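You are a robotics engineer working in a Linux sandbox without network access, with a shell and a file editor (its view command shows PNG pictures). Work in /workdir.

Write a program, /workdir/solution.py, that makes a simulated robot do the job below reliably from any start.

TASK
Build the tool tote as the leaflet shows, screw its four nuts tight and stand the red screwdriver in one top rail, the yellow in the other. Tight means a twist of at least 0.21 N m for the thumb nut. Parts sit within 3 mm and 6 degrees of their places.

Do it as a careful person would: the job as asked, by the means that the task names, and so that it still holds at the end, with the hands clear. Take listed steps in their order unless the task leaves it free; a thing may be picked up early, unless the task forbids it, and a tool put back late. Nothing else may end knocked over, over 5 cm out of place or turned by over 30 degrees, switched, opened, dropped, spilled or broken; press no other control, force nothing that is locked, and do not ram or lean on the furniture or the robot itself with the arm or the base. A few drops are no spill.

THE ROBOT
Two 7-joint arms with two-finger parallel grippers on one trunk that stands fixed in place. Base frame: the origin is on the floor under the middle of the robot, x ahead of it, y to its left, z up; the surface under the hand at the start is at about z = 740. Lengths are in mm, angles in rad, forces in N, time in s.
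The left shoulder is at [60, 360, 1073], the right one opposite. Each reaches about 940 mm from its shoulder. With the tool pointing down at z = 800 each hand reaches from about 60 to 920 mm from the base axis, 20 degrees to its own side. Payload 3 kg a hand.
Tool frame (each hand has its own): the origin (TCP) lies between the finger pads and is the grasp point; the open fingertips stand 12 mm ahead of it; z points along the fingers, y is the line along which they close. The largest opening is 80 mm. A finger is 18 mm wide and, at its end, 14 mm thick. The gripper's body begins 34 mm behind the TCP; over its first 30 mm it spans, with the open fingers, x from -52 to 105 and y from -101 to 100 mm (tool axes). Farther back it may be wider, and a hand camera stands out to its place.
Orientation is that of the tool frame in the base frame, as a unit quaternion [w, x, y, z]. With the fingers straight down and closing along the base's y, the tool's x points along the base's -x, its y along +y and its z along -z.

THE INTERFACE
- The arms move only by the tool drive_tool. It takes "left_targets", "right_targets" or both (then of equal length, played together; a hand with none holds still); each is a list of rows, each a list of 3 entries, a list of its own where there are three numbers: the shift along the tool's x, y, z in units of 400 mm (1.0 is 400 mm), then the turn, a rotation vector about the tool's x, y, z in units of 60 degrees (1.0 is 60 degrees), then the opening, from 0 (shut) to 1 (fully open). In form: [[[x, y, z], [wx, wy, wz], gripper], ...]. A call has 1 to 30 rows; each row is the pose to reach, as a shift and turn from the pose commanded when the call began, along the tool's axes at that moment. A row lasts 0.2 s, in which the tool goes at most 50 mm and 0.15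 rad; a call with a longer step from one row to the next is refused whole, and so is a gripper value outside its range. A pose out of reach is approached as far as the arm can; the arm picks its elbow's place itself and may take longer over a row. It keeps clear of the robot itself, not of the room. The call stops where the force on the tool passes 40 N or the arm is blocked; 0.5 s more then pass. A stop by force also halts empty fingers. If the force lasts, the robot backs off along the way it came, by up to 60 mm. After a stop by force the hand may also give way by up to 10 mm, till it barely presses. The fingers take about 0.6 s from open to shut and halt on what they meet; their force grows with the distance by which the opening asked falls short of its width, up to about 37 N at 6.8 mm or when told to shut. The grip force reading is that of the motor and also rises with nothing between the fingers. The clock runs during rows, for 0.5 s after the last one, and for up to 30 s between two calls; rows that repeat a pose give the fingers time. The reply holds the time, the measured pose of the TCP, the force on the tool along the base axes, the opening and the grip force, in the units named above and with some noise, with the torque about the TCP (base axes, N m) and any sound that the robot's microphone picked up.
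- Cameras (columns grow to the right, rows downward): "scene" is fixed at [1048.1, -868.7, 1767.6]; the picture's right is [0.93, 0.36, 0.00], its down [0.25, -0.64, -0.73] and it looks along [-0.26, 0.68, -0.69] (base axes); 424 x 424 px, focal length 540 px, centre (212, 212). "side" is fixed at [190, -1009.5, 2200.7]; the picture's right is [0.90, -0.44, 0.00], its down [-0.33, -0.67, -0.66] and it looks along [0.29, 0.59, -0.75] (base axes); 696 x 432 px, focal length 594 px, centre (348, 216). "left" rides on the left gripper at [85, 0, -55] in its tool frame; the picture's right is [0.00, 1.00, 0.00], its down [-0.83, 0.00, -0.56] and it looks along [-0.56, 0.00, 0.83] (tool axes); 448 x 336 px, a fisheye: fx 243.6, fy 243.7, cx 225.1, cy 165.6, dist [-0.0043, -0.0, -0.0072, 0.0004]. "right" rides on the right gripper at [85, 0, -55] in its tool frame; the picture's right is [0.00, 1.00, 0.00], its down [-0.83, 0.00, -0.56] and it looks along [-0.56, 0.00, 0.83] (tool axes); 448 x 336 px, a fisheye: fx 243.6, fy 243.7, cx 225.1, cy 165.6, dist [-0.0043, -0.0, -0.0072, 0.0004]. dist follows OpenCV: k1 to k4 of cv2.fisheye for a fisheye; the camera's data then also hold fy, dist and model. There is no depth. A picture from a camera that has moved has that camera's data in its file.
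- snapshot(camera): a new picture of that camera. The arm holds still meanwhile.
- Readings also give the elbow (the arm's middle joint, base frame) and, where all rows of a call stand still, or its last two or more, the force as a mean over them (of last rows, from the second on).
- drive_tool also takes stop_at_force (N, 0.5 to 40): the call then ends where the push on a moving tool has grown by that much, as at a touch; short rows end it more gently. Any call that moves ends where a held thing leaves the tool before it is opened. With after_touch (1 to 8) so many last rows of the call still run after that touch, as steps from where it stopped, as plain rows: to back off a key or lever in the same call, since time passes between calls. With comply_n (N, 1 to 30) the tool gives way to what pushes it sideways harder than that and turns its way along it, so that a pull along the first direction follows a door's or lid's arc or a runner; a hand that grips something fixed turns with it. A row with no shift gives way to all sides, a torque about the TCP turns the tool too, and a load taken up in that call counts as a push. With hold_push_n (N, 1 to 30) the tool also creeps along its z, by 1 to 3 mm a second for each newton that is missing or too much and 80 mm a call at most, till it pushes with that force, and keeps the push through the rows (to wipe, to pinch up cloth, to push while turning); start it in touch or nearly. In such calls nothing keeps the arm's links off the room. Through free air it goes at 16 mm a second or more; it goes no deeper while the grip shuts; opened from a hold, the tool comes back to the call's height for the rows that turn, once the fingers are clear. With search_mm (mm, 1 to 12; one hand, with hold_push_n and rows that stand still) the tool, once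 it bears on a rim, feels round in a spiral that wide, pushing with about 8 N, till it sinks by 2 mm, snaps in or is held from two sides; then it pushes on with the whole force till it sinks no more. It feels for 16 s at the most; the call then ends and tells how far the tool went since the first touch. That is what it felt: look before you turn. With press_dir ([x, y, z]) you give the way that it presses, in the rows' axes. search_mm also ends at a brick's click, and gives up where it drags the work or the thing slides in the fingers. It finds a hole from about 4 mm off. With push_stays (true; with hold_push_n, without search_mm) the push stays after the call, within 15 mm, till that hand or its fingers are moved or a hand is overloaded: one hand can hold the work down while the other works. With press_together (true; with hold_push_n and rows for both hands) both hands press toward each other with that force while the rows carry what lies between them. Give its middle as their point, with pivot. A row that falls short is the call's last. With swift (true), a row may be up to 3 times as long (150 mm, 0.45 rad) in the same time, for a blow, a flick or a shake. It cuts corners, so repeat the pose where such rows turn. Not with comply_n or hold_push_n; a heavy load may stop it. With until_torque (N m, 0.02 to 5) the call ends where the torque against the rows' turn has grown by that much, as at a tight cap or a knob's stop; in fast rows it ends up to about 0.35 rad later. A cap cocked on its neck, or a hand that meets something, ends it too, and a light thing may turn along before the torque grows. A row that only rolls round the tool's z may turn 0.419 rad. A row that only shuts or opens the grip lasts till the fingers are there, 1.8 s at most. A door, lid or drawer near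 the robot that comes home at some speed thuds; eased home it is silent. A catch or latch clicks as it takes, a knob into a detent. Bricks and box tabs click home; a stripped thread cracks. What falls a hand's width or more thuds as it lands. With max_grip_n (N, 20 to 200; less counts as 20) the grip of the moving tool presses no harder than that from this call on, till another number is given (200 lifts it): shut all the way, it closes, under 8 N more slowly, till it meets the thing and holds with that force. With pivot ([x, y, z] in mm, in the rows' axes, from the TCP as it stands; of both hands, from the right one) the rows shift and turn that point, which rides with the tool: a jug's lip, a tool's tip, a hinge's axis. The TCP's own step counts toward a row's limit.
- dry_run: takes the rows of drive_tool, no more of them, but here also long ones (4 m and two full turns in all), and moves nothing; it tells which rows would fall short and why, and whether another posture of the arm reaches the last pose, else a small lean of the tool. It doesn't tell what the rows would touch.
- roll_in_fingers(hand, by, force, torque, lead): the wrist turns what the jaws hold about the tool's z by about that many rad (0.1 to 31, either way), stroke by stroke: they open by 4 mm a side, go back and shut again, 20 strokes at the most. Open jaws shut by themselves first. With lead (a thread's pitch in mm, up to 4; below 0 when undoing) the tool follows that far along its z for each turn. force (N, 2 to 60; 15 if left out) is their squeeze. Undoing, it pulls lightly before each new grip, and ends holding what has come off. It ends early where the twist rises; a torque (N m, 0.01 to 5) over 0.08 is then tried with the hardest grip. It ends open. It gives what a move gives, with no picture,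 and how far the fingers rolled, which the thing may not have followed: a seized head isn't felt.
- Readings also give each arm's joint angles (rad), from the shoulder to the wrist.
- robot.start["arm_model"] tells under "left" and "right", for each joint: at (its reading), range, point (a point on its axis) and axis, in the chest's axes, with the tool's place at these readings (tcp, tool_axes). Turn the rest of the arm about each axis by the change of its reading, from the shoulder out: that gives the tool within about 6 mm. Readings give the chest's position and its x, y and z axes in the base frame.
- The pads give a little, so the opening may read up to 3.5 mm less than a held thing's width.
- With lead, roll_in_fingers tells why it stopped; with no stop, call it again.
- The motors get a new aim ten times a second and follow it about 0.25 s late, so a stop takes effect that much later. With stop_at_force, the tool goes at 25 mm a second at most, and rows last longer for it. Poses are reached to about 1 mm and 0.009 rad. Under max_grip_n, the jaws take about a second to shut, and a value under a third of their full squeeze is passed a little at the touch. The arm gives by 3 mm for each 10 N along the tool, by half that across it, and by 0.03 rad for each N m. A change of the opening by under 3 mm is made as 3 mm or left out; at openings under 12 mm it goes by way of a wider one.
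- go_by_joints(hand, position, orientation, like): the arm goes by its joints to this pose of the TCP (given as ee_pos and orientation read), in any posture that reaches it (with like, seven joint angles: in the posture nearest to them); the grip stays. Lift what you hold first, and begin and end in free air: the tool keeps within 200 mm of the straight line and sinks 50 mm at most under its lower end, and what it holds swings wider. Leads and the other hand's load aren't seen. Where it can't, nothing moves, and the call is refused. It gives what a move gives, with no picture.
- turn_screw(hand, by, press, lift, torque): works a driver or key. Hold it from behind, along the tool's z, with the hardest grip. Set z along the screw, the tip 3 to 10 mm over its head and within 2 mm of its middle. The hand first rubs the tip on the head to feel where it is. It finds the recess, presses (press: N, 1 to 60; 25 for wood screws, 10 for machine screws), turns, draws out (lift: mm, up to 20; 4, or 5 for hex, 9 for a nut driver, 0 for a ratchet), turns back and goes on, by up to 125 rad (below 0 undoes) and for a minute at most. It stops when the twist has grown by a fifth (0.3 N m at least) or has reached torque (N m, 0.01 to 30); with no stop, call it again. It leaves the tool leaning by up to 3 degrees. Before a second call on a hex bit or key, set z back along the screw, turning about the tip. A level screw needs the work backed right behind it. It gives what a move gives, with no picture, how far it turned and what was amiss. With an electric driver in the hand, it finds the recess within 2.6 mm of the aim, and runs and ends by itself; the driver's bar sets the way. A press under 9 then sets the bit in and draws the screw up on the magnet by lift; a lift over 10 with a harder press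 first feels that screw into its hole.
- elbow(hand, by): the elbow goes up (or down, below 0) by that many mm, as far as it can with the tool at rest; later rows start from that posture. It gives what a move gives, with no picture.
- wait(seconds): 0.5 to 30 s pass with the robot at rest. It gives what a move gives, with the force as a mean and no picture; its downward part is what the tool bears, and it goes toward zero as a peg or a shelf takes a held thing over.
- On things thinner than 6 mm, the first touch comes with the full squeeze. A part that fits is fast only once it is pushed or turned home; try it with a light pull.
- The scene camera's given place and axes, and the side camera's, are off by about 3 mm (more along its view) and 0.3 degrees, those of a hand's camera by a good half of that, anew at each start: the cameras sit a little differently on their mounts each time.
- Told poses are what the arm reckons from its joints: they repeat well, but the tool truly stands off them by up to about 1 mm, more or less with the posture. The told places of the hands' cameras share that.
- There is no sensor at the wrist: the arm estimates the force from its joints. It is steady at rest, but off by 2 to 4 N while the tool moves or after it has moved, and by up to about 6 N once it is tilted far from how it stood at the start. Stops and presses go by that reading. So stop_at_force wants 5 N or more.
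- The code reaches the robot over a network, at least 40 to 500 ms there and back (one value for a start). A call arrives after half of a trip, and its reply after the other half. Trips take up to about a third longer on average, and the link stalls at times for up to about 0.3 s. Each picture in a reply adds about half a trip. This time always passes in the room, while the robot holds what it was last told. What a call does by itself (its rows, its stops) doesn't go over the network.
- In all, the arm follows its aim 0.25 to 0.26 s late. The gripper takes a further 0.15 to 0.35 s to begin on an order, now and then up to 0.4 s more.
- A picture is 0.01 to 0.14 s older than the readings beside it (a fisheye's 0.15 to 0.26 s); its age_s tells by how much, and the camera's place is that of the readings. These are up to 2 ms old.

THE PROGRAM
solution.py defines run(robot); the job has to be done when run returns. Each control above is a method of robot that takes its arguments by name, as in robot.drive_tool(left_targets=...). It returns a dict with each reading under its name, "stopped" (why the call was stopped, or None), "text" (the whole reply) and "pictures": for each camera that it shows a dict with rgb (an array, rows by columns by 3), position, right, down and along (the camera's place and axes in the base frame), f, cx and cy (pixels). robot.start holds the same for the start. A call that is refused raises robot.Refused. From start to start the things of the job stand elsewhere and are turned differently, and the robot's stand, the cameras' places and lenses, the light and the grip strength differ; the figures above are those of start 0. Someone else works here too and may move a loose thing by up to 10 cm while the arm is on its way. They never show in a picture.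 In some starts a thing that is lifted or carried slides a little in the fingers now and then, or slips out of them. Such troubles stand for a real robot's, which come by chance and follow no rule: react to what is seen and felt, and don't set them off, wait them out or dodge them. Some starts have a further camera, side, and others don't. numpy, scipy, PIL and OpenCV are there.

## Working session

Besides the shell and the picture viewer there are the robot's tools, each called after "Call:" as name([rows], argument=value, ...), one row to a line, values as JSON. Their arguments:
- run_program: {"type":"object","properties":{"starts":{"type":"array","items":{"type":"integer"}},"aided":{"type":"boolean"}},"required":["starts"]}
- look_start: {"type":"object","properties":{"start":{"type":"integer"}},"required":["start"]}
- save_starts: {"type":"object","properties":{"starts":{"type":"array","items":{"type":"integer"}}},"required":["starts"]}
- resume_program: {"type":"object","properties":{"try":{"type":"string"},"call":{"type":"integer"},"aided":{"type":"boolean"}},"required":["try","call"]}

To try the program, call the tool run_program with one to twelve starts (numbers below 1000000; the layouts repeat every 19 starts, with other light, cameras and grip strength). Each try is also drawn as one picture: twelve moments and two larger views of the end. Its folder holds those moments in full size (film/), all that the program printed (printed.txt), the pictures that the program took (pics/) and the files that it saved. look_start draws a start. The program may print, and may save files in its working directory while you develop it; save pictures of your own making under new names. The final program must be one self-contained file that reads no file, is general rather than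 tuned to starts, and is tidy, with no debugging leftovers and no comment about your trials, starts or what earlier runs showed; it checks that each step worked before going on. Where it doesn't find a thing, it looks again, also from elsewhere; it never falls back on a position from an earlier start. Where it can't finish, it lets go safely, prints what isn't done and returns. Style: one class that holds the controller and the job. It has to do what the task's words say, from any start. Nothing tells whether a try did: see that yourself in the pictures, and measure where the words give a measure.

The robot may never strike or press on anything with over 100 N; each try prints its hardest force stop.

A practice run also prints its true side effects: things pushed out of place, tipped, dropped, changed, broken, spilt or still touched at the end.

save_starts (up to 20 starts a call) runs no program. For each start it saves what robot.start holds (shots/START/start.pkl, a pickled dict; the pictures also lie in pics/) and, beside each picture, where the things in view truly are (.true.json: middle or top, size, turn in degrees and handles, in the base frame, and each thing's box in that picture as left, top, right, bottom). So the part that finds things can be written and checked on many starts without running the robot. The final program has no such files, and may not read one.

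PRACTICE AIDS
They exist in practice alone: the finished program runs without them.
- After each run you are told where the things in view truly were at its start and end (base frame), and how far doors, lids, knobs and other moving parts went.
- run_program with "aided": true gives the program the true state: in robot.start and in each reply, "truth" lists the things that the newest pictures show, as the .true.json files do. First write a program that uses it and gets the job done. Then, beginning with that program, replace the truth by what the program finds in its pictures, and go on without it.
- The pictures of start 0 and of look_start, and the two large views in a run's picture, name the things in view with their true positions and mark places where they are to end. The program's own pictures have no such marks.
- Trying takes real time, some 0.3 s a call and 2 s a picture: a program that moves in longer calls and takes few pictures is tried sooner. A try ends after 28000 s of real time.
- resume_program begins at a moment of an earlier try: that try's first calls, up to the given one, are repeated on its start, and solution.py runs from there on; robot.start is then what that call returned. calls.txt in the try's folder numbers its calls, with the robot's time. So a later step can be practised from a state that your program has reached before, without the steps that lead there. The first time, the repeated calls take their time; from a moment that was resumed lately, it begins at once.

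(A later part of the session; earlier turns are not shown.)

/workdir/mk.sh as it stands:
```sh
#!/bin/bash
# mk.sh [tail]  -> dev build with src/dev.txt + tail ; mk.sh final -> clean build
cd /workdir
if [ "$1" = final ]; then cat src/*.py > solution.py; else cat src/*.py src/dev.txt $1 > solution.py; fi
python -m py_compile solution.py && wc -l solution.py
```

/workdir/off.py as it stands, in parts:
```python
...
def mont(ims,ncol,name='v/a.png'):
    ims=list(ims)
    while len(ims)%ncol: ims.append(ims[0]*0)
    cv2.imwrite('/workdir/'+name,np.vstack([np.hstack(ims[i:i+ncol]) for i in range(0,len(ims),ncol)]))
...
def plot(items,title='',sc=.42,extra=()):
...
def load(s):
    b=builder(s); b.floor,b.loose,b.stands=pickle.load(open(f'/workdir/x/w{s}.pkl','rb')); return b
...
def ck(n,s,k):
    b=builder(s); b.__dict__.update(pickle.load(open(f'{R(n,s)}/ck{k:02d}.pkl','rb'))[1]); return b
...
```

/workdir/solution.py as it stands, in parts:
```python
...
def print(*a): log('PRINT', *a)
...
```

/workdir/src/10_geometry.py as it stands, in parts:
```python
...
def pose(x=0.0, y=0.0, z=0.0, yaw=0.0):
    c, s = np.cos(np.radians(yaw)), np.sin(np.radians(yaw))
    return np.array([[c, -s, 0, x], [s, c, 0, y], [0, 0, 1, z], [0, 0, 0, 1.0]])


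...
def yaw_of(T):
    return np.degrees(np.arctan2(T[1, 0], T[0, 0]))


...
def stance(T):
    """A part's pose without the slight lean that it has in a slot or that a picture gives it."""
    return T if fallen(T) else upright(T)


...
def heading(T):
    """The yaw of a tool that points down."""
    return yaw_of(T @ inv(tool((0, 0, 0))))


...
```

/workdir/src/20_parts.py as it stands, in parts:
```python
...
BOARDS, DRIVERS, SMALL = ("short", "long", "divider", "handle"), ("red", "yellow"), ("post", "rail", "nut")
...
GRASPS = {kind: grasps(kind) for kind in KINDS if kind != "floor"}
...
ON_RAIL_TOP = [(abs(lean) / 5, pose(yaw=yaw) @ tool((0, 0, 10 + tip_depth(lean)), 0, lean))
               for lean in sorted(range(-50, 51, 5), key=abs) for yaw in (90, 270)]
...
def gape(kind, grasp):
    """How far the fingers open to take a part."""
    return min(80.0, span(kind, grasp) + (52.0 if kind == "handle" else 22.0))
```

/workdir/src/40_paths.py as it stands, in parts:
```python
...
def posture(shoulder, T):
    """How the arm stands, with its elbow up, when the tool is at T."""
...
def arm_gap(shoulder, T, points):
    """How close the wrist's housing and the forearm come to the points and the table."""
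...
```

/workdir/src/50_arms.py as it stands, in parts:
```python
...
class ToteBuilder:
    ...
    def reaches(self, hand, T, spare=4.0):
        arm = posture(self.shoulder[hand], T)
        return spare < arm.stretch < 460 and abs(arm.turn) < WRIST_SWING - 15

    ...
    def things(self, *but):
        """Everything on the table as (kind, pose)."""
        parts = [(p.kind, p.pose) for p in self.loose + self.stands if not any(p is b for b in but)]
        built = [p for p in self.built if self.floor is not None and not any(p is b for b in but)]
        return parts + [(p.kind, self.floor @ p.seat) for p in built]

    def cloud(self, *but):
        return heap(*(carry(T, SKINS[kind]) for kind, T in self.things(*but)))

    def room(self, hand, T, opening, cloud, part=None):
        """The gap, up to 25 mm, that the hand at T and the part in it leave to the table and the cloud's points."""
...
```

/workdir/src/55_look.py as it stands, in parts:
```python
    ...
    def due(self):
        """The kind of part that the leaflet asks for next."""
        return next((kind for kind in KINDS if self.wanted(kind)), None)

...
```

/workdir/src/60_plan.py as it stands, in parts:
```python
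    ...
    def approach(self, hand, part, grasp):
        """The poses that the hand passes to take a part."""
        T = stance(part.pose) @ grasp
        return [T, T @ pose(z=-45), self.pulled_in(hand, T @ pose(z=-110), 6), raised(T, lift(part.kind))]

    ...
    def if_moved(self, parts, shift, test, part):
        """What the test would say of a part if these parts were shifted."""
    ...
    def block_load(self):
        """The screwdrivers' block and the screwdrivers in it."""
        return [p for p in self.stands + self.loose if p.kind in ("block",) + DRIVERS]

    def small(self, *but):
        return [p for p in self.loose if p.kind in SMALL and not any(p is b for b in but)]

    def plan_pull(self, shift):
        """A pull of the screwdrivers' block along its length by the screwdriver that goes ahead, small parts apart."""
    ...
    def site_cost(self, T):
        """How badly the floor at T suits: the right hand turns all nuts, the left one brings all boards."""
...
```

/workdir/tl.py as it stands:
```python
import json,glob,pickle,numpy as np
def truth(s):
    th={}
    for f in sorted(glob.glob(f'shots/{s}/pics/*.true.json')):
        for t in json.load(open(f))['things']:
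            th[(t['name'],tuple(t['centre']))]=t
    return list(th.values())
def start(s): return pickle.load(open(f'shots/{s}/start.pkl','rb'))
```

```bash
cd /workdir && cat src/70_nuts* src/80_job* src/dev.txt x/full.txt x/quick.txt; cat dry.py dry.sh ed.py rs.py
```

```text
    # ------------------------------------------------------------ the nuts

    def swing(self, hand, seat):
        """Where the hand has most room to turn a nut: its yaw from the floor's, and the angle clockwise from there."""
        spot, cloud = carry(self.floor @ seat, (0, 0, NUT_GRIP)), above(self.cloud(), TABLE + ROD_TOP + 16)
        middle = self.bearing(hand, spot) - SIDE[hand] * WRIST_MIDDLE
        runs = itertools.groupby(middle + np.arange(156, -157, -3),
                                 lambda yaw: self.room(hand, tool(spot, yaw), NUT_GAPE, cloud) > 6)
        yaws = max((list(run) for free, run in runs if free), key=len, default=[])
        if len(yaws) < 8 or posture(self.shoulder[hand], tool(spot)).stretch < 1:
            raise Trouble("there is no room to turn a thumb nut")
        return yaws[0] - yaw_of(self.floor), min(yaws[0] - yaws[-1], 150.0)

    def set_nut(self, move):
        """Take a nut, put it on the tip of its rod and give it a first turn under a light push."""
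        hand = move.hand
        first, swing = self.swing(hand, move.seat)
        log("swing", first, swing)
        seat = tool(carry(move.seat, move.grasp[:3, 3]), first) @ inv(move.grasp)
        self.bring_over(move, seat)
        for spread in (3, 1, 1):
            goal = self.line_up(hand, seat, KINDS["nut"].entry + 4, spread)
            self.feel(hand, goal, 5)
            self.drive(hand, [self.aim[hand]] * 5, hold_push_n=5)
            log("height nut", round(self.over(hand, goal), 1))
            if self.over(hand, goal) > THREAD + 0.8:
                self.drive(hand, [self.aim[hand]] * 3, hold_push_n=5, search_mm=4)
                log("height nut", round(self.over(hand, goal), 1))
            if self.over(hand, goal) < THREAD + 0.8:
                break
            self.move(hand, raised(self.aim[hand], 10), step=5, rest=2)
        else:
            raise Trouble("a thumb nut does not go onto its rod")
        self.drive(hand, rolled(self.aim[hand], swing, 8), hold_push_n=5)
        self.held[hand] = None
        self.grip(hand, NUT_GAPE)
        self.aim[hand] = self.tcp(hand)
        self.built.append(SimpleNamespace(kind="nut", seat=raised(seat, THREAD - swing / 360), fast=False))
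        self.tighten(hand, self.built[-1], first, swing)

    def come_to_nut(self, nut):
        """Take up the turning of a nut that is on its rod."""
        spot = carry(self.floor @ nut.seat, (0, 0, NUT_GRIP))
        hand = max(HANDS, key=lambda h: posture(self.shoulder[h], tool(spot)).stretch)
        first, swing = self.swing(hand, nut.seat)
        grasp = tool(carry(nut.seat, (0, 0, NUT_GRIP + 1)), first)
        self.opening[hand] = NUT_GAPE
        self.travel(hand, raised(self.floor @ grasp, 50), rest=2)
        self.floor = self.tote_in(self.look(hand), 4)
        self.move(hand, raised(self.floor @ grasp, 25), step=15)
        if self.feel(hand, self.floor @ grasp, 8):
            raise Trouble("the fingers met something on the way to a thumb nut")
        self.tighten(hand, nut, first, swing)

    def sight_nut(self, hand, nut):
        """See that a nut is as far down its rod as its turns should have taken it."""
        view = self.look(hand)
        self.floor = self.tote_in(view, 2)
        T, quality, _ = fit(SHAPES["nut"], self.floor @ nut.seat, [view], (0.15, 0.15, 2, 0.3, 0.3, 0),
                            [(self.tote(), self.floor)])
        log("nut", round(nut.seat[2, 3] - RAIL_TOP, 2), round((inv(self.floor) @ T)[2, 3] - RAIL_TOP, 2), round(quality, 2))
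        if quality < 0.35 or (inv(self.floor @ nut.seat) @ T)[2, 3] > 2:
            raise Trouble("a thumb nut does not go down its rod")

    def tighten(self, hand, nut, first, swing):
        """Turn a nut stroke by stroke, slowly at the end, till it has stood up to the torque twice running."""
        stops, left = 0, 360 * (nut.seat[2, 3] - RAIL_TOP)
        for stroke in itertools.count():
            if stroke % 6 == 0:
                self.sight_nut(hand, nut)
            start, yaw = yaw_of(self.floor) + first, heading(self.aim[hand])
            centred = tool(carry(self.floor @ nut.seat, (0, 0, NUT_GRIP)), yaw)
            back = [self.aim[hand], centred] + rolled(centred, wrap(yaw - start + 90) - 90, 23)
            self.drive(hand, back + back[-1:] * 2, openings=[NUT_GAPE] * (len(back) + 1) + [0])
            if not 2 * NUT_R - 4 < self.width(hand) < 2 * NUT_R + 2.5:
                raise Trouble("the fingers did not close on a thumb nut")
            angle, step, torque = (min(swing, 50), 6, TIGHT) if stops or left < 75 else (min(swing, left - 50), 23, 0.45)
            stopped = self.drive(hand, rolled(self.aim[hand], angle, step), until_torque=torque)
            stops = stops + 1 if stopped else 0
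            left -= wrap(start - heading(self.tcp(hand)) - 90) + 90
            log("stroke", stroke, round(left), stops)
            if stops == 2:
                break
            if left < -900:
                raise Trouble("a thumb nut does not get tight")
            nut.seat[2, 3] = RAIL_TOP + max(left, 0) / 360
        nut.seat[2, 3] = RAIL_TOP
        self.let_go(hand)
        self.sight_nut(hand, nut)
        nut.fast = True

    # ------------------------------------------------------------ the steps of the leaflet

    def bring_floor(self):
        """Do the next thing that leads to the floor lying where both hands can work on it, with room around."""
        if self.drag is None and self.site_cost(self.floor) > 25:
            self.drag = self.plan_drag()
            if not self.drag:
                raise Trouble("the floor can't be brought within reach")
        route = self.drag.route if self.drag else [self.floor]
        if self.clear_way(route):
            return
        if self.block_home is not None:
            self.return_block(self.kept_free(route))
        elif self.drag:
            self.drag_floor(self.drag)
            self.drag = None
        else:
            self.sited = True

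    def go_on_with(self, hand):
        """Take the part in a hand to its seat or a free spot; by way of the other hand if it is held the wrong way."""
        part, keep_off = self.held[hand], self.kept_free([self.floor])
        part.pose = self.tcp(hand) @ part.grasp

        def onward(part, hold):
            seat = part.kind == self.due() and (self.sited or part.kind == "post") and self.plan_seat(part, hold)
            return seat or part.kind in SMALL and (self.plan_aside(part, keep_off, lambda p: self.handy(p, keep_off), hold)
                                                   or self.plan_aside(part, NOTHING, lambda p: True, hold))

        move = onward(part, Hold(hand, inv(part.grasp), 0, 0))
        if move and hasattr(move, "seat"):
            (self.set_nut if part.kind == "nut" else self.put_in)(move)
        elif move:
            self.set_down(hand, move.place)
        else:
            plan = self.plan_hand_over(hand, onward)
            if not plan:
                raise Trouble(f"a {KINDS[part.kind].name} is held the wrong way")
            self.hand_over(hand, plan)

    def rescue(self, part):
        """Take up a part that has fallen over, or make room for that. Tells whether anything could be done."""
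        keep_off, poses = self.kept_free([self.floor]), alike(part.kind, part.pose)
        for part.pose in poses:
            move = self.plan_aside(part, keep_off, lambda p: self.handy(p, keep_off)) if part.kind in SMALL else \
                self.plan_seat(part)
            if move and move.cost < 16:
                self.pick(move)
                return True
        for part.pose in poses:
            holds = self.holds(part, self.cloud(part), ways=SIDE_GRASPS[part.kind] + GRASPS[part.kind])
            hold = min(itertools.islice(holds, 12), default=None, key=lambda h: h.cost + h.cramp - (h.hand == "left"))
            if hold:
                self.pick(SimpleNamespace(part=part, hand=hold.hand, grasp=hold.grasp))
                return True
        return self.clear_around(part, keep_off)

    def step(self):
        """Do the next thing that is due. Tells whether there was one."""
        for hand in filter(self.held.get, HANDS):
            self.go_on_with(hand)
            return True
        for nut in self.built:
            if not nut.fast:
                self.come_to_nut(nut)
                return True
        if any(fallen(part.pose) and self.rescue(part) for part in self.loose):
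            return True
        kind = self.due()
        if not kind:
            return False
        parts = [p for p in self.loose if p.kind == kind]
        move = min(filter(None, map(self.plan_seat, parts)), default=None,
                   key=lambda m: m.cost + apart(m.part.pose, SITE) / 200)
        keep_off = self.kept_free([self.floor])
        if len(self.built) > 1 and not self.sited and not (kind == "post" and move and move.cost < 4):
            self.bring_floor()
        elif kind in DRIVERS and self.block_home is not None:
            self.return_block(keep_off)
        elif move:
            (self.set_nut if kind == "nut" else self.put_in)(move)
        elif not (kind in SMALL and self.put_aside(parts, keep_off, self.plan_seat)
                  or self.make_room(parts, keep_off, self.plan_seat)):
            raise Trouble(f"a {KINDS[kind].name} can't be brought to its place")
        return True

    def take_stock(self):
        """Get the hands clear and find out anew where everything is."""
        suspect = self.aim.get(self.busy)
        if all(self.held.values()):
            self.let_go(self.busy)
        for hand in HANDS:
            self.back_off(hand)
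        for hand in filter(self.held.get, HANDS):
            self.travel(hand, self.home(hand))
        self.drag, self.sited = None, self.sited and len(self.wanted("short")) < 2
        self.survey(suspect)

    def leave(self):
        """Put back what is still in a hand, and take the hands away."""
        for hand, part in self.held.items():
            try:
                if part:
                    T = raised(part.origin, 30) @ inv(part.grasp)
                    self.travel(hand, T if self.reaches(hand, T) and T[2, 2] < -0.5 else self.home(hand))
                    self.feel(hand, raised(self.aim[hand], TABLE - self.aim[hand][2, 3]), 6)
                    self.let_go(hand)
                self.back_off(hand)
                self.travel(hand, self.home(hand))
            except (Trouble, self.robot.Refused) as trouble:
                print(f"While leaving: {trouble}.")

    def build(self):
        """Do the job. After any trouble, take stock and go on from there, as long as the work advances."""
        troubles, idle, lost = 0, 0, True
        while troubles < 5 and idle < 25:
            before = sum(p.fast for p in self.built)
            try:
                if lost:
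                    self.take_stock()
                lost = False
                checkpoint(self)
                if not self.step():
                    break
            except (Trouble, ValueError, self.robot.Refused) as trouble:
                print(f"Taking stock again: {trouble}.")
                log("TROUBLE", trouble, ">".join(f.name for f in traceback.extract_tb(trouble.__traceback__)))
                troubles, lost = troubles + 1, True
            troubles, idle = (0, 0) if sum(p.fast for p in self.built) > before else (troubles, idle + 1)
        self.leave()
        self.built = [p for p in self.built if p.fast]
        undone = [f"{len(self.wanted(kind))} x {info.name}" for kind, info in KINDS.items() if self.wanted(kind)]
        print("Not done: " + ", ".join(undone) + "." if undone else "The tote is built.")


def run(robot):
    ToteBuilder(robot).build()


# ======================================================================= dev
import builtins, pickle, time, traceback
np.set_printoptions(precision=2, suppress=True, linewidth=200)
LOG = open('log.txt', 'w')
def log(*a): builtins.print(*a, file=LOG, flush=True)
class Spy:
    def __init__(s, robot): s.r = robot; s.start = robot.start; s.Refused = robot.Refused; s.n = 0; s.last = robot.start; s.truth = {}; s.k = 0
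    def __getattr__(s, name):
        def call(**kw):
            r = getattr(s.r, name)(**kw); s.n += 1
            if name == 'snapshot':
                cam = kw['camera']
                pickle.dump((r['pictures'][cam], cam, {k: v for k, v in s.last.items() if k not in ('pictures', 'arm_model')}, r.get('truth')), open(f'p{s.k:03d}.pkl', 'wb'))
                log(f'  #{s.n} pic {s.k} {cam}'); s.k += 1; s.shot = r
                return r
            if name == 'dry_run': return r
            s.last = r
            h = kw.get('hand') or ('left' if 'left_targets' in kw else 'right')
            extra = [l for l in r['text'].split('\n') if not l.startswith(('left', 'right', 'time_s', 'chest', 'truth')) or ' hand ' in l]
            o = {k: (len(v) if k.endswith('targets') else v) for k, v in kw.items() if k != 'hand'}
            log(f"  #{s.n} t={r['time_s']} {name[:5]} {h[0]} {list(o.values())} p={r[h+'_ee_pos']} F={r[h+'_wrist_force']} T={r[h+'_torque']} w={r[h+'_gripper_width']} g={r[h+'_grip_force']}", r['stopped'] or '', *extra)
            return r
        return call
STATE = None
CK = [0]
def checkpoint(b):
    i = CK[0]; CK[0] += 1
    pickle.dump((b.robot.n, {k: v for k, v in b.__dict__.items() if k not in ('robot', 'now', 'take_stock')}), open(f'ck{i:02d}.pkl', 'wb'))
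    log(f"== ck{i} call {b.robot.n} t={b.robot.last['time_s']} built {len(b.built) - 1} cpu {time.process_time():.0f}")
def begin(robot):
    robot = Spy(robot)
    if STATE:
        import base64
        robot.n, d = pickle.loads(base64.b64decode(STATE)); b = ToteBuilder.__new__(ToteBuilder); b.__dict__.update(d); b.robot = robot; b.now = robot.r.wait(seconds=0.5); robot.n += 1; robot.last = b.now
        b.take_stock = lambda: b.__dict__.pop('take_stock')
        return b
    return ToteBuilder(robot)
def print(*a): log('PRINT', *a)
def run(robot):
    try: begin(robot).build()
    except Exception: log('CRASH', traceback.format_exc()[-900:])
_full = ToteBuilder.tighten
def _tighten(self, hand, nut, first, swing):
    if not any(p.kind == 'nut' and p.fast for p in self.built): return _full(self, hand, nut, first, swing)
    self.sight_nut(hand, nut); self.let_go(hand); nut.fast = True
ToteBuilder.tighten = _tighten
# kinematic dry run of the planning on the offline worlds
from off import *
import off, traceback
off.log=lambda *a:None
class Dry(ToteBuilder):
    def tcp(s,h): return s.aim[h] if hasattr(s,'aim') else ToteBuilder.tcp(s,h)
    def drive(s,h,path,**o):
        for T in path:
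            st,tu,*_=posture(s.shoulder[h],T)
            if st<0 or abs(tu)>161: s.notes.add(f'REACH {h} {st:.0f} {tu:.0f} {s.story[-1:]} {traceback.extract_stack()[-3].name} {traceback.extract_stack()[-4].name}')
        s.rows+=len(path); s.calls+=1; s.aim[h]=path[-1]; return False
    def raise_elbow(s,h): pass
    def over(s,h,g): return 0
    def tighten(s,h,nut,first,swing): s.story.append(f'[{swing:.0f}]'); s.let_go(h); nut.fast=True; nut.seat[2,3]=RAIL_TOP
    def find_in_seat(s,v,kind,seat,hands=()): s.built.append(SimpleNamespace(kind=kind,seat=seat,fast=True)); return True
    def width(s,h): return s.w
    def take_hold(s,h,p,g): s.w=span(p.kind,g); ToteBuilder.take_hold(s,h,p,g)
    def look(s,h): return SimpleNamespace(by=h,hand=0,tool=0)
    def sight(s,*a): pass
    sight_held=sight
    def tote_in(s,*a): return s.floor
    def side_views(s,*a): return []
    def hand_at(s,h): return 0
    def settle(s,h,T,*a): s.aim[h]=T
    def hand_over(s,h,pl): s.story.append('HANDOVER'); ToteBuilder.hand_over(s,h,pl)
    def lookout(s,h):
        T=ToteBuilder.lookout(s,h); s.story.append('NOLOOK' if T is None else '<%.0f>'%np.degrees(np.arcsin(abs(T[:2,1]@s.aim[OTHER[h]][:2,1])))); return T
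    def pick(s,m):
        lean=np.degrees(np.arccos(-m.grasp[2,2])); s.story.append(f"{m.part.kind[:2]}{m.hand[0].upper()}{'>' if getattr(m,'place',pose())[2,3]<741 else ''}"+(f'/{lean:.0f}' if lean>1 else '')+(f'${m.cost:.0f}' if getattr(m,'cost',0)>4 else ''))
        ToteBuilder.pick(s,m)
    def plan_slide(s,p,*a):
        m=ToteBuilder.plan_slide(s,p,*a); s.story.append(f"slide-{p.kind[:2]}"+(f"{m.hand[0].upper()}{apart(m.place,p.pose):.0f}/{np.degrees(np.arccos(-m.grasp[2,2])):.0f}" if m else 'X')); return m
    def pull_block(s,m,k): s.story.append(f'PULL{np.hypot(*m.shift[:2,3]):.0f}'); return ToteBuilder.pull_block(s,m,k)
    def look_at_tote(s,h):
        ToteBuilder.look_at_tote(s,h); s.story.append(f'DRAG({s.floor[0,3]:.0f},{s.floor[1,3]:.0f},{yaw_of(s.floor):.0f}|{s.site_cost(s.floor):.0f})'); s.mid=s.things()
off.fit=lambda sh,T,*a,**k:(T,1,0)
def dry(n,w=None):
    b=Dry(Fake(start(n%19))); b.floor,b.loose,b.stands=w or pickle.load(open(f'x/w{n}.pkl','rb')); b.notes=set(); b.rows=b.calls=0; b.story=[]; b.mid=first=b.things(); t=time.time()
    try:
        for i in range(50):
            if not b.step() or time.time()-t>70: break
    except Trouble as e: b.story.append('TROUBLE '+str(e)); b.mid=b.things()
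    except Exception: b.story.append(traceback.format_exc()[-600:])
    st=' '.join(b.story).replace('shL shL loL','..').replace('slide-loL60/10 loL diL diL','..').replace('slide-loL60/0 loL diL diL','..')
    print(n,st,*list(b.notes)[:2],f'[{b.rows*.2+b.calls:.0f}s cpu {time.time()-t:.0f}]',flush=True)
    return plot(b.mid,str(n),extra=[i for i in first if i[0] in('floor','post','nut','rail')])
if __name__=='__main__':
    for n in map(int,sys.argv[1:]): cv2.imwrite(f'v/d{n}.png',dry(n))
export OMP_NUM_THREADS=1 OPENBLAS_NUM_THREADS=1
cd /workdir; python dry.py 0 1 2 3 4 5 6 7 8 9 > x/o1 2>&1 & 
python dry.py 10 11 12 13 14 15 16 17 18 > x/o2 2>&1; wait; cat x/o1 x/o2
import glob
def P(p): return glob.glob('/workdir/src/'+p+'*')[0]
def sub(p,a,b,n=1):
    p=P(p); s=open(p).read(); assert a in s,(p,a); open(p,'w').write(s.replace(a,b) if n==0 else s.replace(a,b,n))
def cut(p,a,b,new):
    p=P(p); s=open(p).read(); i=s.index(a); j=s.index(b,i+1) if b else len(s); open(p,'w').write(s[:i]+new+s[j:])
# rs.py RUN START CK [tail] : build a resume version; prints the call number
import sys,pickle,base64,subprocess
n,s,k=map(int,sys.argv[1:4]); d=open(f'runs/{n:03d}_start{s}/ck{k:02d}.pkl','rb').read()
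t=open('x/full.txt').read().replace('STATE = None','STATE = %r'%base64.b64encode(d))
if len(sys.argv)>4: t+='\n'+open(sys.argv[4]).read()
open('x/tmp.txt','w').write(t); subprocess.run(['./mk.sh','x/tmp.txt']); print('call',pickle.loads(d)[0])
```

```bash
cd /workdir && cat x/full.txt x/quick.txt > x/tmp.txt; ./mk.sh x/tmp.txt; cat off.py; nproc; time ./dry.sh
```

```text
2055 solution.py
import glob,pickle,json,sys,time
exec(''.join(open(f).read() for f in sorted(glob.glob('/workdir/src/*.py'))))
from tl import truth,start
def svrun(s): return f'runs/{"004" if s<10 else "005"}_start{s}'
CAM_IN_TOOL=np.eye(4); CAM_IN_TOOL[:3,:3]=np.array([[0,1,0],[-.8275,0,-.5614],[-.5614,0,.8275]]).T; CAM_IN_TOOL[:3,3]=(85,0,-55)
def oldview(run,n,mount=np.eye(4)):
    p,l=pickle.load(open(f'{run}/{n}.pkl','rb'))
    v=make_view(p,79.9,mount); v.tool=v.told@inv(CAM_IN_TOOL); return v
def R(n,s): return f'/workdir/runs/{n:03d}_start{s}'
def pv(run,k,mount=np.eye(4)):
    p,cam,l,tr=pickle.load(open(f'{run}/p{k:03d}.pkl','rb'))
    v=make_view(p,l[cam+'_gripper_width'],mount); v.truth=tr; v.cam=cam; v.last=l; v.raw=p['rgb']
    w,*xyz=l[cam+'_orientation']; v.tool=pose(*l[cam+'_ee_pos']); v.tool[:3,:3]=Rotation.from_quat([*xyz,w]).as_matrix()
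    return v
def tpose(t,dyaw=0): return pose(t['centre'][0],t['centre'][1],t['foot_top_z'][0],t['yaw']+dyaw)
def draw(v,items=(),sc=3,others=(),gamma=.8):
    im=cv2.resize((255*(getattr(v,'raw',v.rgb)[:,:,::-1].clip(0,255)/255)**gamma).astype(np.uint8),None,fx=sc,fy=sc,interpolation=cv2.INTER_CUBIC)
    for i,(shape,T) in enumerate(items):
        A=inv(v.pose)@T
        e=seen_edges(v,shape,A,screens_for(v,list(others)+[it for j,it in enumerate(items) if j!=i]))
        for a,b in pixels(v,carry(A,e)):
            a,b=a+.3*(b-a),a+.7*(b-a)
            cv2.line(im,tuple(np.rint(((a+.5)*sc-.5)*16).astype(int)),tuple(np.rint(((b+.5)*sc-.5)*16).astype(int)),(255,0,255),1,cv2.LINE_AA,4)
    return im
def mont(ims,ncol,name='v/a.png'):
    ims=list(ims)
    while len(ims)%ncol: ims.append(ims[0]*0)
    cv2.imwrite('/workdir/'+name,np.vstack([np.hstack(ims[i:i+ncol]) for i in range(0,len(ims),ncol)]))
np.set_printoptions(precision=2,suppress=True,linewidth=170)
class Fake:
    def __init__(s,st): s.start=st
def builder(s=0): return ToteBuilder(Fake(start(s%19)))
if __name__=='__main__':
    n,s,sc,nc=int(sys.argv[1]),int(sys.argv[2]),float(sys.argv[3]),int(sys.argv[4])
    mont([draw(pv(R(n,s),int(k)),sc=sc) for k in sys.argv[5:]],nc)

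COL={'floor':(90,160,210),'post':(60,60,60),'short':(0,150,0),'long':(0,150,0),'divider':(0,110,190),'handle':(200,0,0),'rail':(0,120,255),'nut':(0,0,0),'red':(0,0,255),'yellow':(0,200,230),'rack':(200,200,200),'block':(170,170,170)}
def plot(items,title='',sc=.42,extra=()):
    im=np.full((int(560*sc),int(1240*sc),3),255,np.uint8)
    P=lambda p: np.c_[(660-p[:,1])*sc,(1030-p[:,0])*sc].round().astype(np.int32)
    for y in (360,-360): cv2.circle(im,tuple(P(np.array([[60,y]]))[0].tolist()),int(800*sc),(225,225,225),1)
    cv2.line(im,*[tuple(q) for q in P(np.array([[515,700],[515,-700]])).tolist()],(180,180,180))
    for k,T in sorted(items,key=lambda i:i[0] not in('rack','block','floor')):
        cv2.fillConvexPoly(im,cv2.convexHull(P(carry(T,SKINS[k]))),COL[k])
    for k,T in extra: cv2.polylines(im,[cv2.convexHull(P(carry(T,SKINS[k])))],True,(255,0,255))
    cv2.putText(im,title,(4,14),0,.5,(0,0,0)); im[-1]=0; im[:,-1]=0
    return im
def load(s):
    b=builder(s); b.floor,b.loose,b.stands=pickle.load(open(f'/workdir/x/w{s}.pkl','rb')); return b
def fk(st,hand,q):
    m=st['arm_model'][hand]; chest=np.eye(4); chest[:3,:3]=np.array(st['chest axes']).T; chest[:3,3]=st['chest position']
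    T=chest.copy(); out=[]
    for p,a,at,qq in zip(m['point'],m['axis'],m['at'],q):
        p=np.array(p,float); a=np.array(a,float); out.append((carry(T,p),T[:3,:3]@a))
        T=T@pose(*p)@twist([0,0,0,*np.degrees(a*(qq-at))])@pose(*-p)
    return out,carry(T,m['tcp'])
def ck(n,s,k):
    b=builder(s); b.__dict__.update(pickle.load(open(f'{R(n,s)}/ck{k:02d}.pkl','rb'))[1]); return b
def log(*a): pass
2
0 poR poL poR/5 poL/10 slide-raL30/15 raR> slide-raX PULL100 slide-raX nuR>/10 nuR>/45$14 slide-raX PULL100 slide-raX DRAG(630,10,100|3) slide-raX shL <5> shL <5> loL <5> slide-loL60/0 loL <5> diL <5> diL <5> haL <20> raR slide-raX TROUBLE a top rail can't be brought to its place [636s cpu 10]
1 poR poR poL raR>/15$7 nuR> DRAG(612,-30,90|0) poL>/35$9 poR nuR>/30$12 shL <0> shL <0> loL <15> slide-loL60/0 loL <15> diL <0> diL <0> haL <30> raR raR nuR [123] nuR [123] nuR>/5 nuR [84] nuR>/5 nuR [72] reR/30$8 <0> yeR/40$9 <30> [878s cpu 19]
2 poR poL poR> raR>$5 DRAG(630,-50,100|0) poR poR shL <5> shL <5> loL <5> slide-loL60/10 loL <5> diL <5> diL <5> haL <20> raR raR/10$8 nuR [123] nuR [123] nuR>/25$8 nuR [96] nuR>/15 nuR [60] reR/5 <5> yeR/10 <25> [838s cpu 17]
3 poR poR slide-raR30/0 raR>$4 DRAG(650,-10,-70|0) poR poR/25$7 shL <5> shL <5> loL <5> slide-loL60/0 loL <5> diL <5> diL <5> haL <10> raR raR nuR [123] nuR [120] nuR [102] nuR [54] reR/10 <35> yeR/10 <10> [746s cpu 11]
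4 poR poR raR>$4 slide-raR42/0 PULL40 nuR>/35$13 PULL40 DRAG(650,-90,-110|0) poR poR shL <5> shL <5> loL <35> slide-loL60/10 loL <25> diL <5> diL <5> haL <40> raR raR/15$8 nuR [123] nuR [123] nuR [69] nuR [81] reR <5> yeR/10 <35> [823s cpu 20]
5 poR poL nuR> nuR> slide-raR30/10 raR>$5 raR>/20$10 DRAG(630,10,100|0) poR poR shL <5> shL <5> loL <5> slide-loL60/0 loL <5> diL <5> diL <5> haL <20> raR raR nuR [90] nuR [123] nuR>/10$5 nuR [123] nuR>/10 nuR [63] reR/10 <5> yeR/20$5 <25> [884s cpu 22]
6 poL poR poR raR> nuR> nuR> raR> DRAG(612,-10,90|0) poR shL <0> shL <0> loL <15> slide-loL60/10 loL <15> diL <0> diL <0> haL <30> raR raR nuR [81] nuR [123] nuR [123] nuR [72] reR/5 <15> yeR/30$7 <30> [843s cpu 18]
7 poR poR raR> DRAG(630,-90,-100|0) poR poR/15$5 shL <5> shL <5> loL <20> slide-loL60/10 loL <25> diL <5> diL <5> haL <40> raR raR nuR [120] nuR>/10 nuR [123] nuR>/10 nuR [78] nuR>/5 nuR [75] reR <5> yeR <40> [797s cpu 19]
8 poR poR poR/5 nuR> nuR> poR>/30$9 DRAG(630,10,100|0) poR shL <5> shL <5> loL <5> slide-loL60/10 loL <5> diL <5> diL <5> haL/5 <20> raR raR/5 nuR [123] nuR [90] nuR [123] nuR [63] reR/35$9 <5> yeR/40$9 <40> [774s cpu 12]
9 poL poR raR> nuR> raR>$6 raR>$7 raR>$7 raR>$7 raR>$7 raR>$7 raR>$7 raR>$7 raR>$7 raR>$7 raR>$7 raR>$7 raR>$7 raR>$7 raR>$7 raR>$7 raR>$7 raR>$7 raR>$7 raR>$7 raR>$7 raR>$7 raR>$7 raR>$7 raR>$7 raR>$7 raR>$7 raR>$7 raR>$7 raR>$7 raR>$7 raR>$7 raR>$7 raR>$7 raR>$7 raR>$7 [928s cpu 71]
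10 poR poR/10 raR> raR>$5 nuR> DRAG(612,-30,90|0) poR poR shL <0> shL <0> loL <15> slide-loL60/10 loL <15> diL <0> diL <0> haL/6$7 <30> raR raR nuR [123] nuR [84] nuR [123] nuL>/40$15 nuR [72] reR <15> yeR/10 <15> [842s cpu 30]
11 poR poR raR>/5$7 DRAG(630,-30,80|0) poR poR shL <5> shL <5> loL <20> slide-loL60/10 loL <25> diL <5> diL <5> haL <40> raR raR nuR [120] nuR [123] nuR [78] nuR>/20$7 nuR [75] reR <5> yeR/15 <5> [761s cpu 10]
12 poR poR/5 raR> nuR> nuR> DRAG(650,-10,110|0) poR poR/15$5 shL <5> shL <5> loL <5> slide-loL60/10 loL <5> diL <5> diL <5> haL <5> raR raR nuR [120] nuR [123] nuR [102] nuR [54] reR/20$5 <10> yeR/20$5 <35> [789s cpu 15]
13 poR poR DRAG(612,10,90|0) poR poR/20$6 shL <0> shL <0> loL <15> slide-loL60/0 loL <15> diL <0> diL <0> haL <30> raR raR nuR [123] nuR [123] nuR [81] nuR [72] reR/25$7 <0> yeR/20$5 <15> [705s cpu 11]
14 poL poR poR raR>$5 DRAG(630,-70,80|0) poR shL <5> shL <5> loL <25> slide-loL60/0 loL <25> diL <5> diL <5> haL <25> raR raR$4 nuR [78] nuR [123] nuR>/10$5 nuR [123] TROUBLE a thumb nut can't be brought to its place [671s cpu 12]
15 poR poR poR DRAG(612,10,-90|0) poR/15$6 shL <0> shL <0> loL <15> slide-loL60/10 loL <15> diL <0> diL <0> haL/5 <30> raR raR nuR [123] nuR [123] nuR [81] nuR [72] reR/25$6 <30> yeR/30$8 <0> [686s cpu 8]
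16 poR poR raR> nuR>/40$14 DRAG(630,-30,80|0) poR poR shL <5> shL <5> loL <20> slide-loL60/0 loL <25> diL <5> diL <5> haL <40> raR raR nuR [120] nuR [123] nuR [75] nuR [78] reR/25$7 <5> yeR/30$7 <20> [776s cpu 14]
17 poR poR nuR> slide-raR90/0 DRAG(650,-90,-110|0) poR poR/10$4 shL <5> shL <5> loL <35> slide-loL60/10 loL <25> diL <5> diL <5> haL <40> raR raR/5$7 nuR [123] nuR [123] nuR [69] nuR [81] reR/10 <5> yeR/10 <35> [734s cpu 20]
18 poR poR poR> raR> nuR> nuR>/20$7 poR> DRAG(650,10,-70|0) poR poR shL <5> shL <5> loL <5> slide-loL60/10 loL <5> diL <5> diL <5> haL/2 <10> raR raR nuR [102] nuR [123] nuR [54] nuR>/15$6 nuR [123] reR <35> yeR <10> [858s cpu 18]
real	3m40.480s
user	5m58.652s
sys	0m0.645s
```

```bash
cd /workdir && cat > t.py <<'E'
from off import *
mont([cv2.imread(f'v/d{n}.png') for n in (0,9,14,4,1,10)],2)
for n in (0,9,14):
    b=load(n); print(n,[(p.kind,*np.round([*p.pose[:2,3],yaw_of(p.pose)]).astype(int).tolist()) for p in b.loose+b.stands if p.kind not in BOARDS], np.round([*b.floor[:2,3],yaw_of(b.floor)]))
E
python t.py
```

```text
0 [('post', 689, -373, 4), ('post', 548, 7, 39), ('post', 606, -67, 82), ('post', 859, 175, 39), ('rail', 718, -99, -172), ('rail', 874, -76, -79), ('nut', 560, -300, 0), ('nut', 899, -208, 0), ('nut', 873, -275, 0), ('red', 753, -293, 0), ('yellow', 710, -217, 0), ('nut', 760, -440, 0), ('rack', 720, 468, -80), ('block', 732, -255, 120)] [692. 127.  99.]
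9 [('post', 586, -165, 50), ('post', 755, -360, 58), ('post', 653, -226, 11), ('post', 667, 12, 8), ('rail', 845, -51, -3), ('rail', 665, -92, 176), ('nut', 631, -301, 0), ('nut', 826, 11, 0), ('nut', 553, -40, 0), ('nut', 906, -180, 0), ('red', 801, -287, 0), ('yellow', 789, -201, 0), ('rack', 712, 474, -98), ('block', 795, -244, 98)] [736. 169. -17.]
14 [('post', 565, -378, 78), ('post', 556, -259, 87), ('post', 615, -291, 73), ('post', 572, 92, 65), ('rail', 570, -56, -78), ('rail', 800, -285, -174), ('nut', 633, -489, 0), ('nut', 669, -545, 0), ('nut', 937, -314, 0), ('nut', 873, -381, 0), ('red', 736, -452, 0), ('yellow', 775, -373, 0), ('rack', 735, 296, -101), ('block', 756, -412, 64)] [785. -78.  78.]
```

View /workdir/v/a.png

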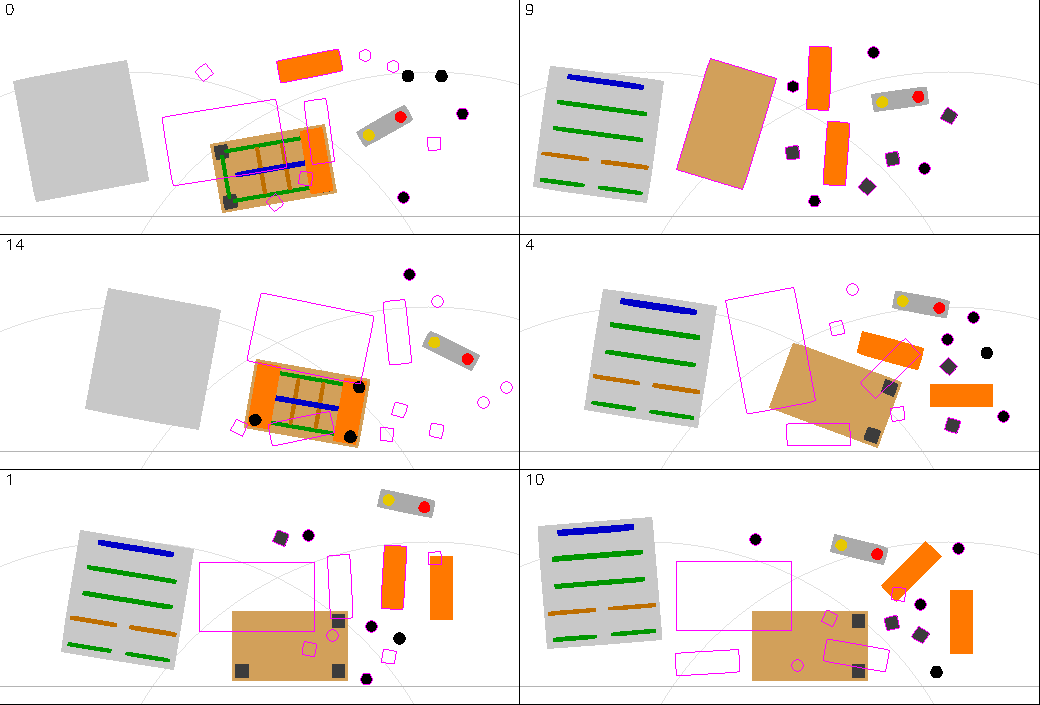

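```bash
cd /workdir && cat > t.py <<'E'
from off import *
def why(b,part,ways,cloud,hand='right'):
    out=[]
    for cost,g in ways:
        T=stance(part.pose)@g; op=gape(part.kind,g)
        if T[2,2]>-0.5 or not b.reaches(hand,T,0): continue
        way=b.approach(hand,part,g)
        out.append((round(heading(T)),round(np.degrees(np.arccos(-T[2,2]))),[round(posture(b.shoulder[hand],P).stretch) for P in way],[round(b.room(hand,P,op,cloud)) for P in way],round(arm_gap(b.shoulder[hand],T,cloud))))
    return out
b=load(14); nut=[p for p in b.loose if p.kind=='nut' and p.pose[0,3]>930][0]
for sh in (0,-40,-70,-100):
    L=b.block_load(); s=L[0].pose[:2,0]*sh
    r=b.if_moved(L,pose(*s),lambda p: why(b,p,GRASPS['nut'],b.cloud(*b.small())),nut)
    print(sh,sorted(r,key=lambda o:-min(o[3]))[:4], bool(sh and b.plan_pull(s)))
b=load(0); r=[p for p in b.loose if p.kind=='rail' and p.pose[0,3]>830][0]
for o in why(b,r,ON_RAIL_TOP+GRASPS['rail'],b.cloud(*b.small())): print(o)
print('left',why(b,r,ON_RAIL_TOP+GRASPS['rail'],b.cloud(*b.small()),'left'))
E
python t.py
```

```text
0 [(165, 35, [2, 32, 74, 7], [-4, 9, 8, -4], -4), (180, 35, [5, 39, 86, 11], [-4, -3, 20, -4], -4), (165, 40, [6, 38, 86, 12], [-4, 4, 0, -4], -4), (180, 40, [9, 47, 99, 15], [-4, -3, 8, -4], -4)] False
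-40 [(180, 35, [5, 39, 86, 11], [4, 5, 20, 4], 4), (180, 45, [11, 51, 108, 18], [3, 3, 4, 2], 3), (180, 40, [9, 47, 99, 15], [3, 5, 10, 1], 3), (165, 35, [2, 32, 74, 7], [0, 14, 25, 2], 0)] True
-70 [(180, 40, [9, 47, 99, 15], [5, 6, 10, 7], 5), (180, 35, [5, 39, 86, 11], [4, 7, 20, 5], 4), (165, 35, [2, 32, 74, 7], [3, 14, 25, 11], 3), (180, 45, [11, 51, 108, 18], [3, 3, 6, 4], 3)] True
-100 [(180, 40, [9, 47, 99, 15], [5, 6, 10, 7], 5), (180, 35, [5, 39, 86, 11], [4, 7, 20, 5], 4), (165, 35, [2, 32, 74, 7], [3, 14, 25, 11], 3), (180, 45, [11, 51, 108, 18], [3, 3, 6, 4], 3)] True
(-169, 25, [6, 32, 67, 11], [4, 16, 25, 16], 4)
(11, 25, [6, 32, 67, 11], [4, 16, 25, 16], 4)
(-169, 30, [15, 45, 85, 20], [-4, 12, 25, 1], -4)
(11, 30, [15, 45, 85, 20], [-4, 12, 25, 1], -4)
(-169, 35, [21, 54, 100, 26], [-4, 0, 25, -4], -4)
(11, 35, [21, 54, 100, 26], [-4, 0, 25, -4], -4)
(-169, 40, [25, 62, 113, 31], [-4, -4, 25, -4], -4)
(11, 40, [25, 62, 113, 31], [-13, -4, 25, -4], -4)
(-169, 45, [28, 67, 123, 34], [-4, -4, 16, -4], -4)
(11, 45, [28, 67, 123, 34], [-23, -4, 16, -4], -4)
(-169, 50, [28, 70, 130, 36], [-10, -4, 0, -4], -10)
(11, 50, [28, 70, 130, 36], [-33, -4, 0, -11], -10)
left []
```

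```bash
cd /workdir && ls runs/020_start45/ck* runs/020_start43/ck* | tr '\n' ' ' | sed 's/runs.020_//g'; grep -a -n "==\|TROUBLE" runs/020_start43/log.txt | head -30; cat > t.py <<'E'
from off import *
ims=[]
for s,k in ((45,9),(43,6),(43,9)):
    try: b=ck(20,s,k)
    except Exception as e: print(e); continue
    ims.append(plot(b.things(),f'{s} {k}',sc=.55,extra=[('floor',T) for T in (b.drag.route[4::5] if b.drag else [])]))
    print(s,k,np.round([*b.floor[:2,3],yaw_of(b.floor)]),b.site_cost(b.floor),b.due())
mont(ims,2)
E
python t.py
```

```text
start43/ck00.pkl start43/ck01.pkl start43/ck02.pkl start43/ck03.pkl start43/ck04.pkl start43/ck05.pkl start43/ck06.pkl start43/ck07.pkl start43/ck08.pkl start43/ck09.pkl start43/ck10.pkl start43/ck11.pkl start43/ck12.pkl start43/ck13.pkl start43/ck14.pkl start45/ck00.pkl start45/ck01.pkl start45/ck02.pkl start45/ck03.pkl start45/ck04.pkl start45/ck05.pkl start45/ck06.pkl start45/ck07.pkl start45/ck08.pkl start45/ck09.pkl start45/ck10.pkl start45/ck11.pkl start45/ck12.pkl start45/ck13.pkl start45/ck14.pkl start45/ck15.pkl 69:== ck0 call 53 t=109.7 built 0 cpu 15
104:== ck1 call 75 t=163.3 built 1 cpu 16
142:== ck2 call 100 t=210.5 built 2 cpu 16
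164:== ck3 call 116 t=247.1 built 2 cpu 21
188:== ck4 call 133 t=281.9 built 2 cpu 25
203:== ck5 call 144 t=301.6 built 2 cpu 27
217:== ck6 call 154 t=318.1 built 2 cpu 28
239:== ck7 call 170 t=348.5 built 2 cpu 30
247:TROUBLE a top rail is not where it was build>step>bring_floor>clear_way>put_aside>pick>take_hold>come_to>sight
297:== ck8 call 210 t=419.8 built 2 cpu 40
317:== ck9 call 225 t=457.0 built 2 cpu 42
332:== ck10 call 236 t=478.0 built 2 cpu 42
346:== ck11 call 246 t=495.6 built 2 cpu 45
348:TROUBLE a top rail lies in the floor's way build>step>bring_floor>clear_way
398:== ck12 call 282 t=560.7 built 2 cpu 58
400:TROUBLE a top rail lies in the floor's way build>step>bring_floor>clear_way
448:== ck13 call 316 t=632.8 built 2 cpu 73
450:TROUBLE a top rail lies in the floor's way build>step>bring_floor>clear_way
500:== ck14 call 351 t=706.8 built 2 cpu 89
502:TROUBLE a top rail lies in the floor's way build>step>bring_floor>clear_way
45 9 [ 671.  -87. -119.] 5.5716158139814524 short
43 6 [790.  96. -87.] 187.14641465524224 post
43 9 [790.  96. -87.] 186.8451744450869 post
```

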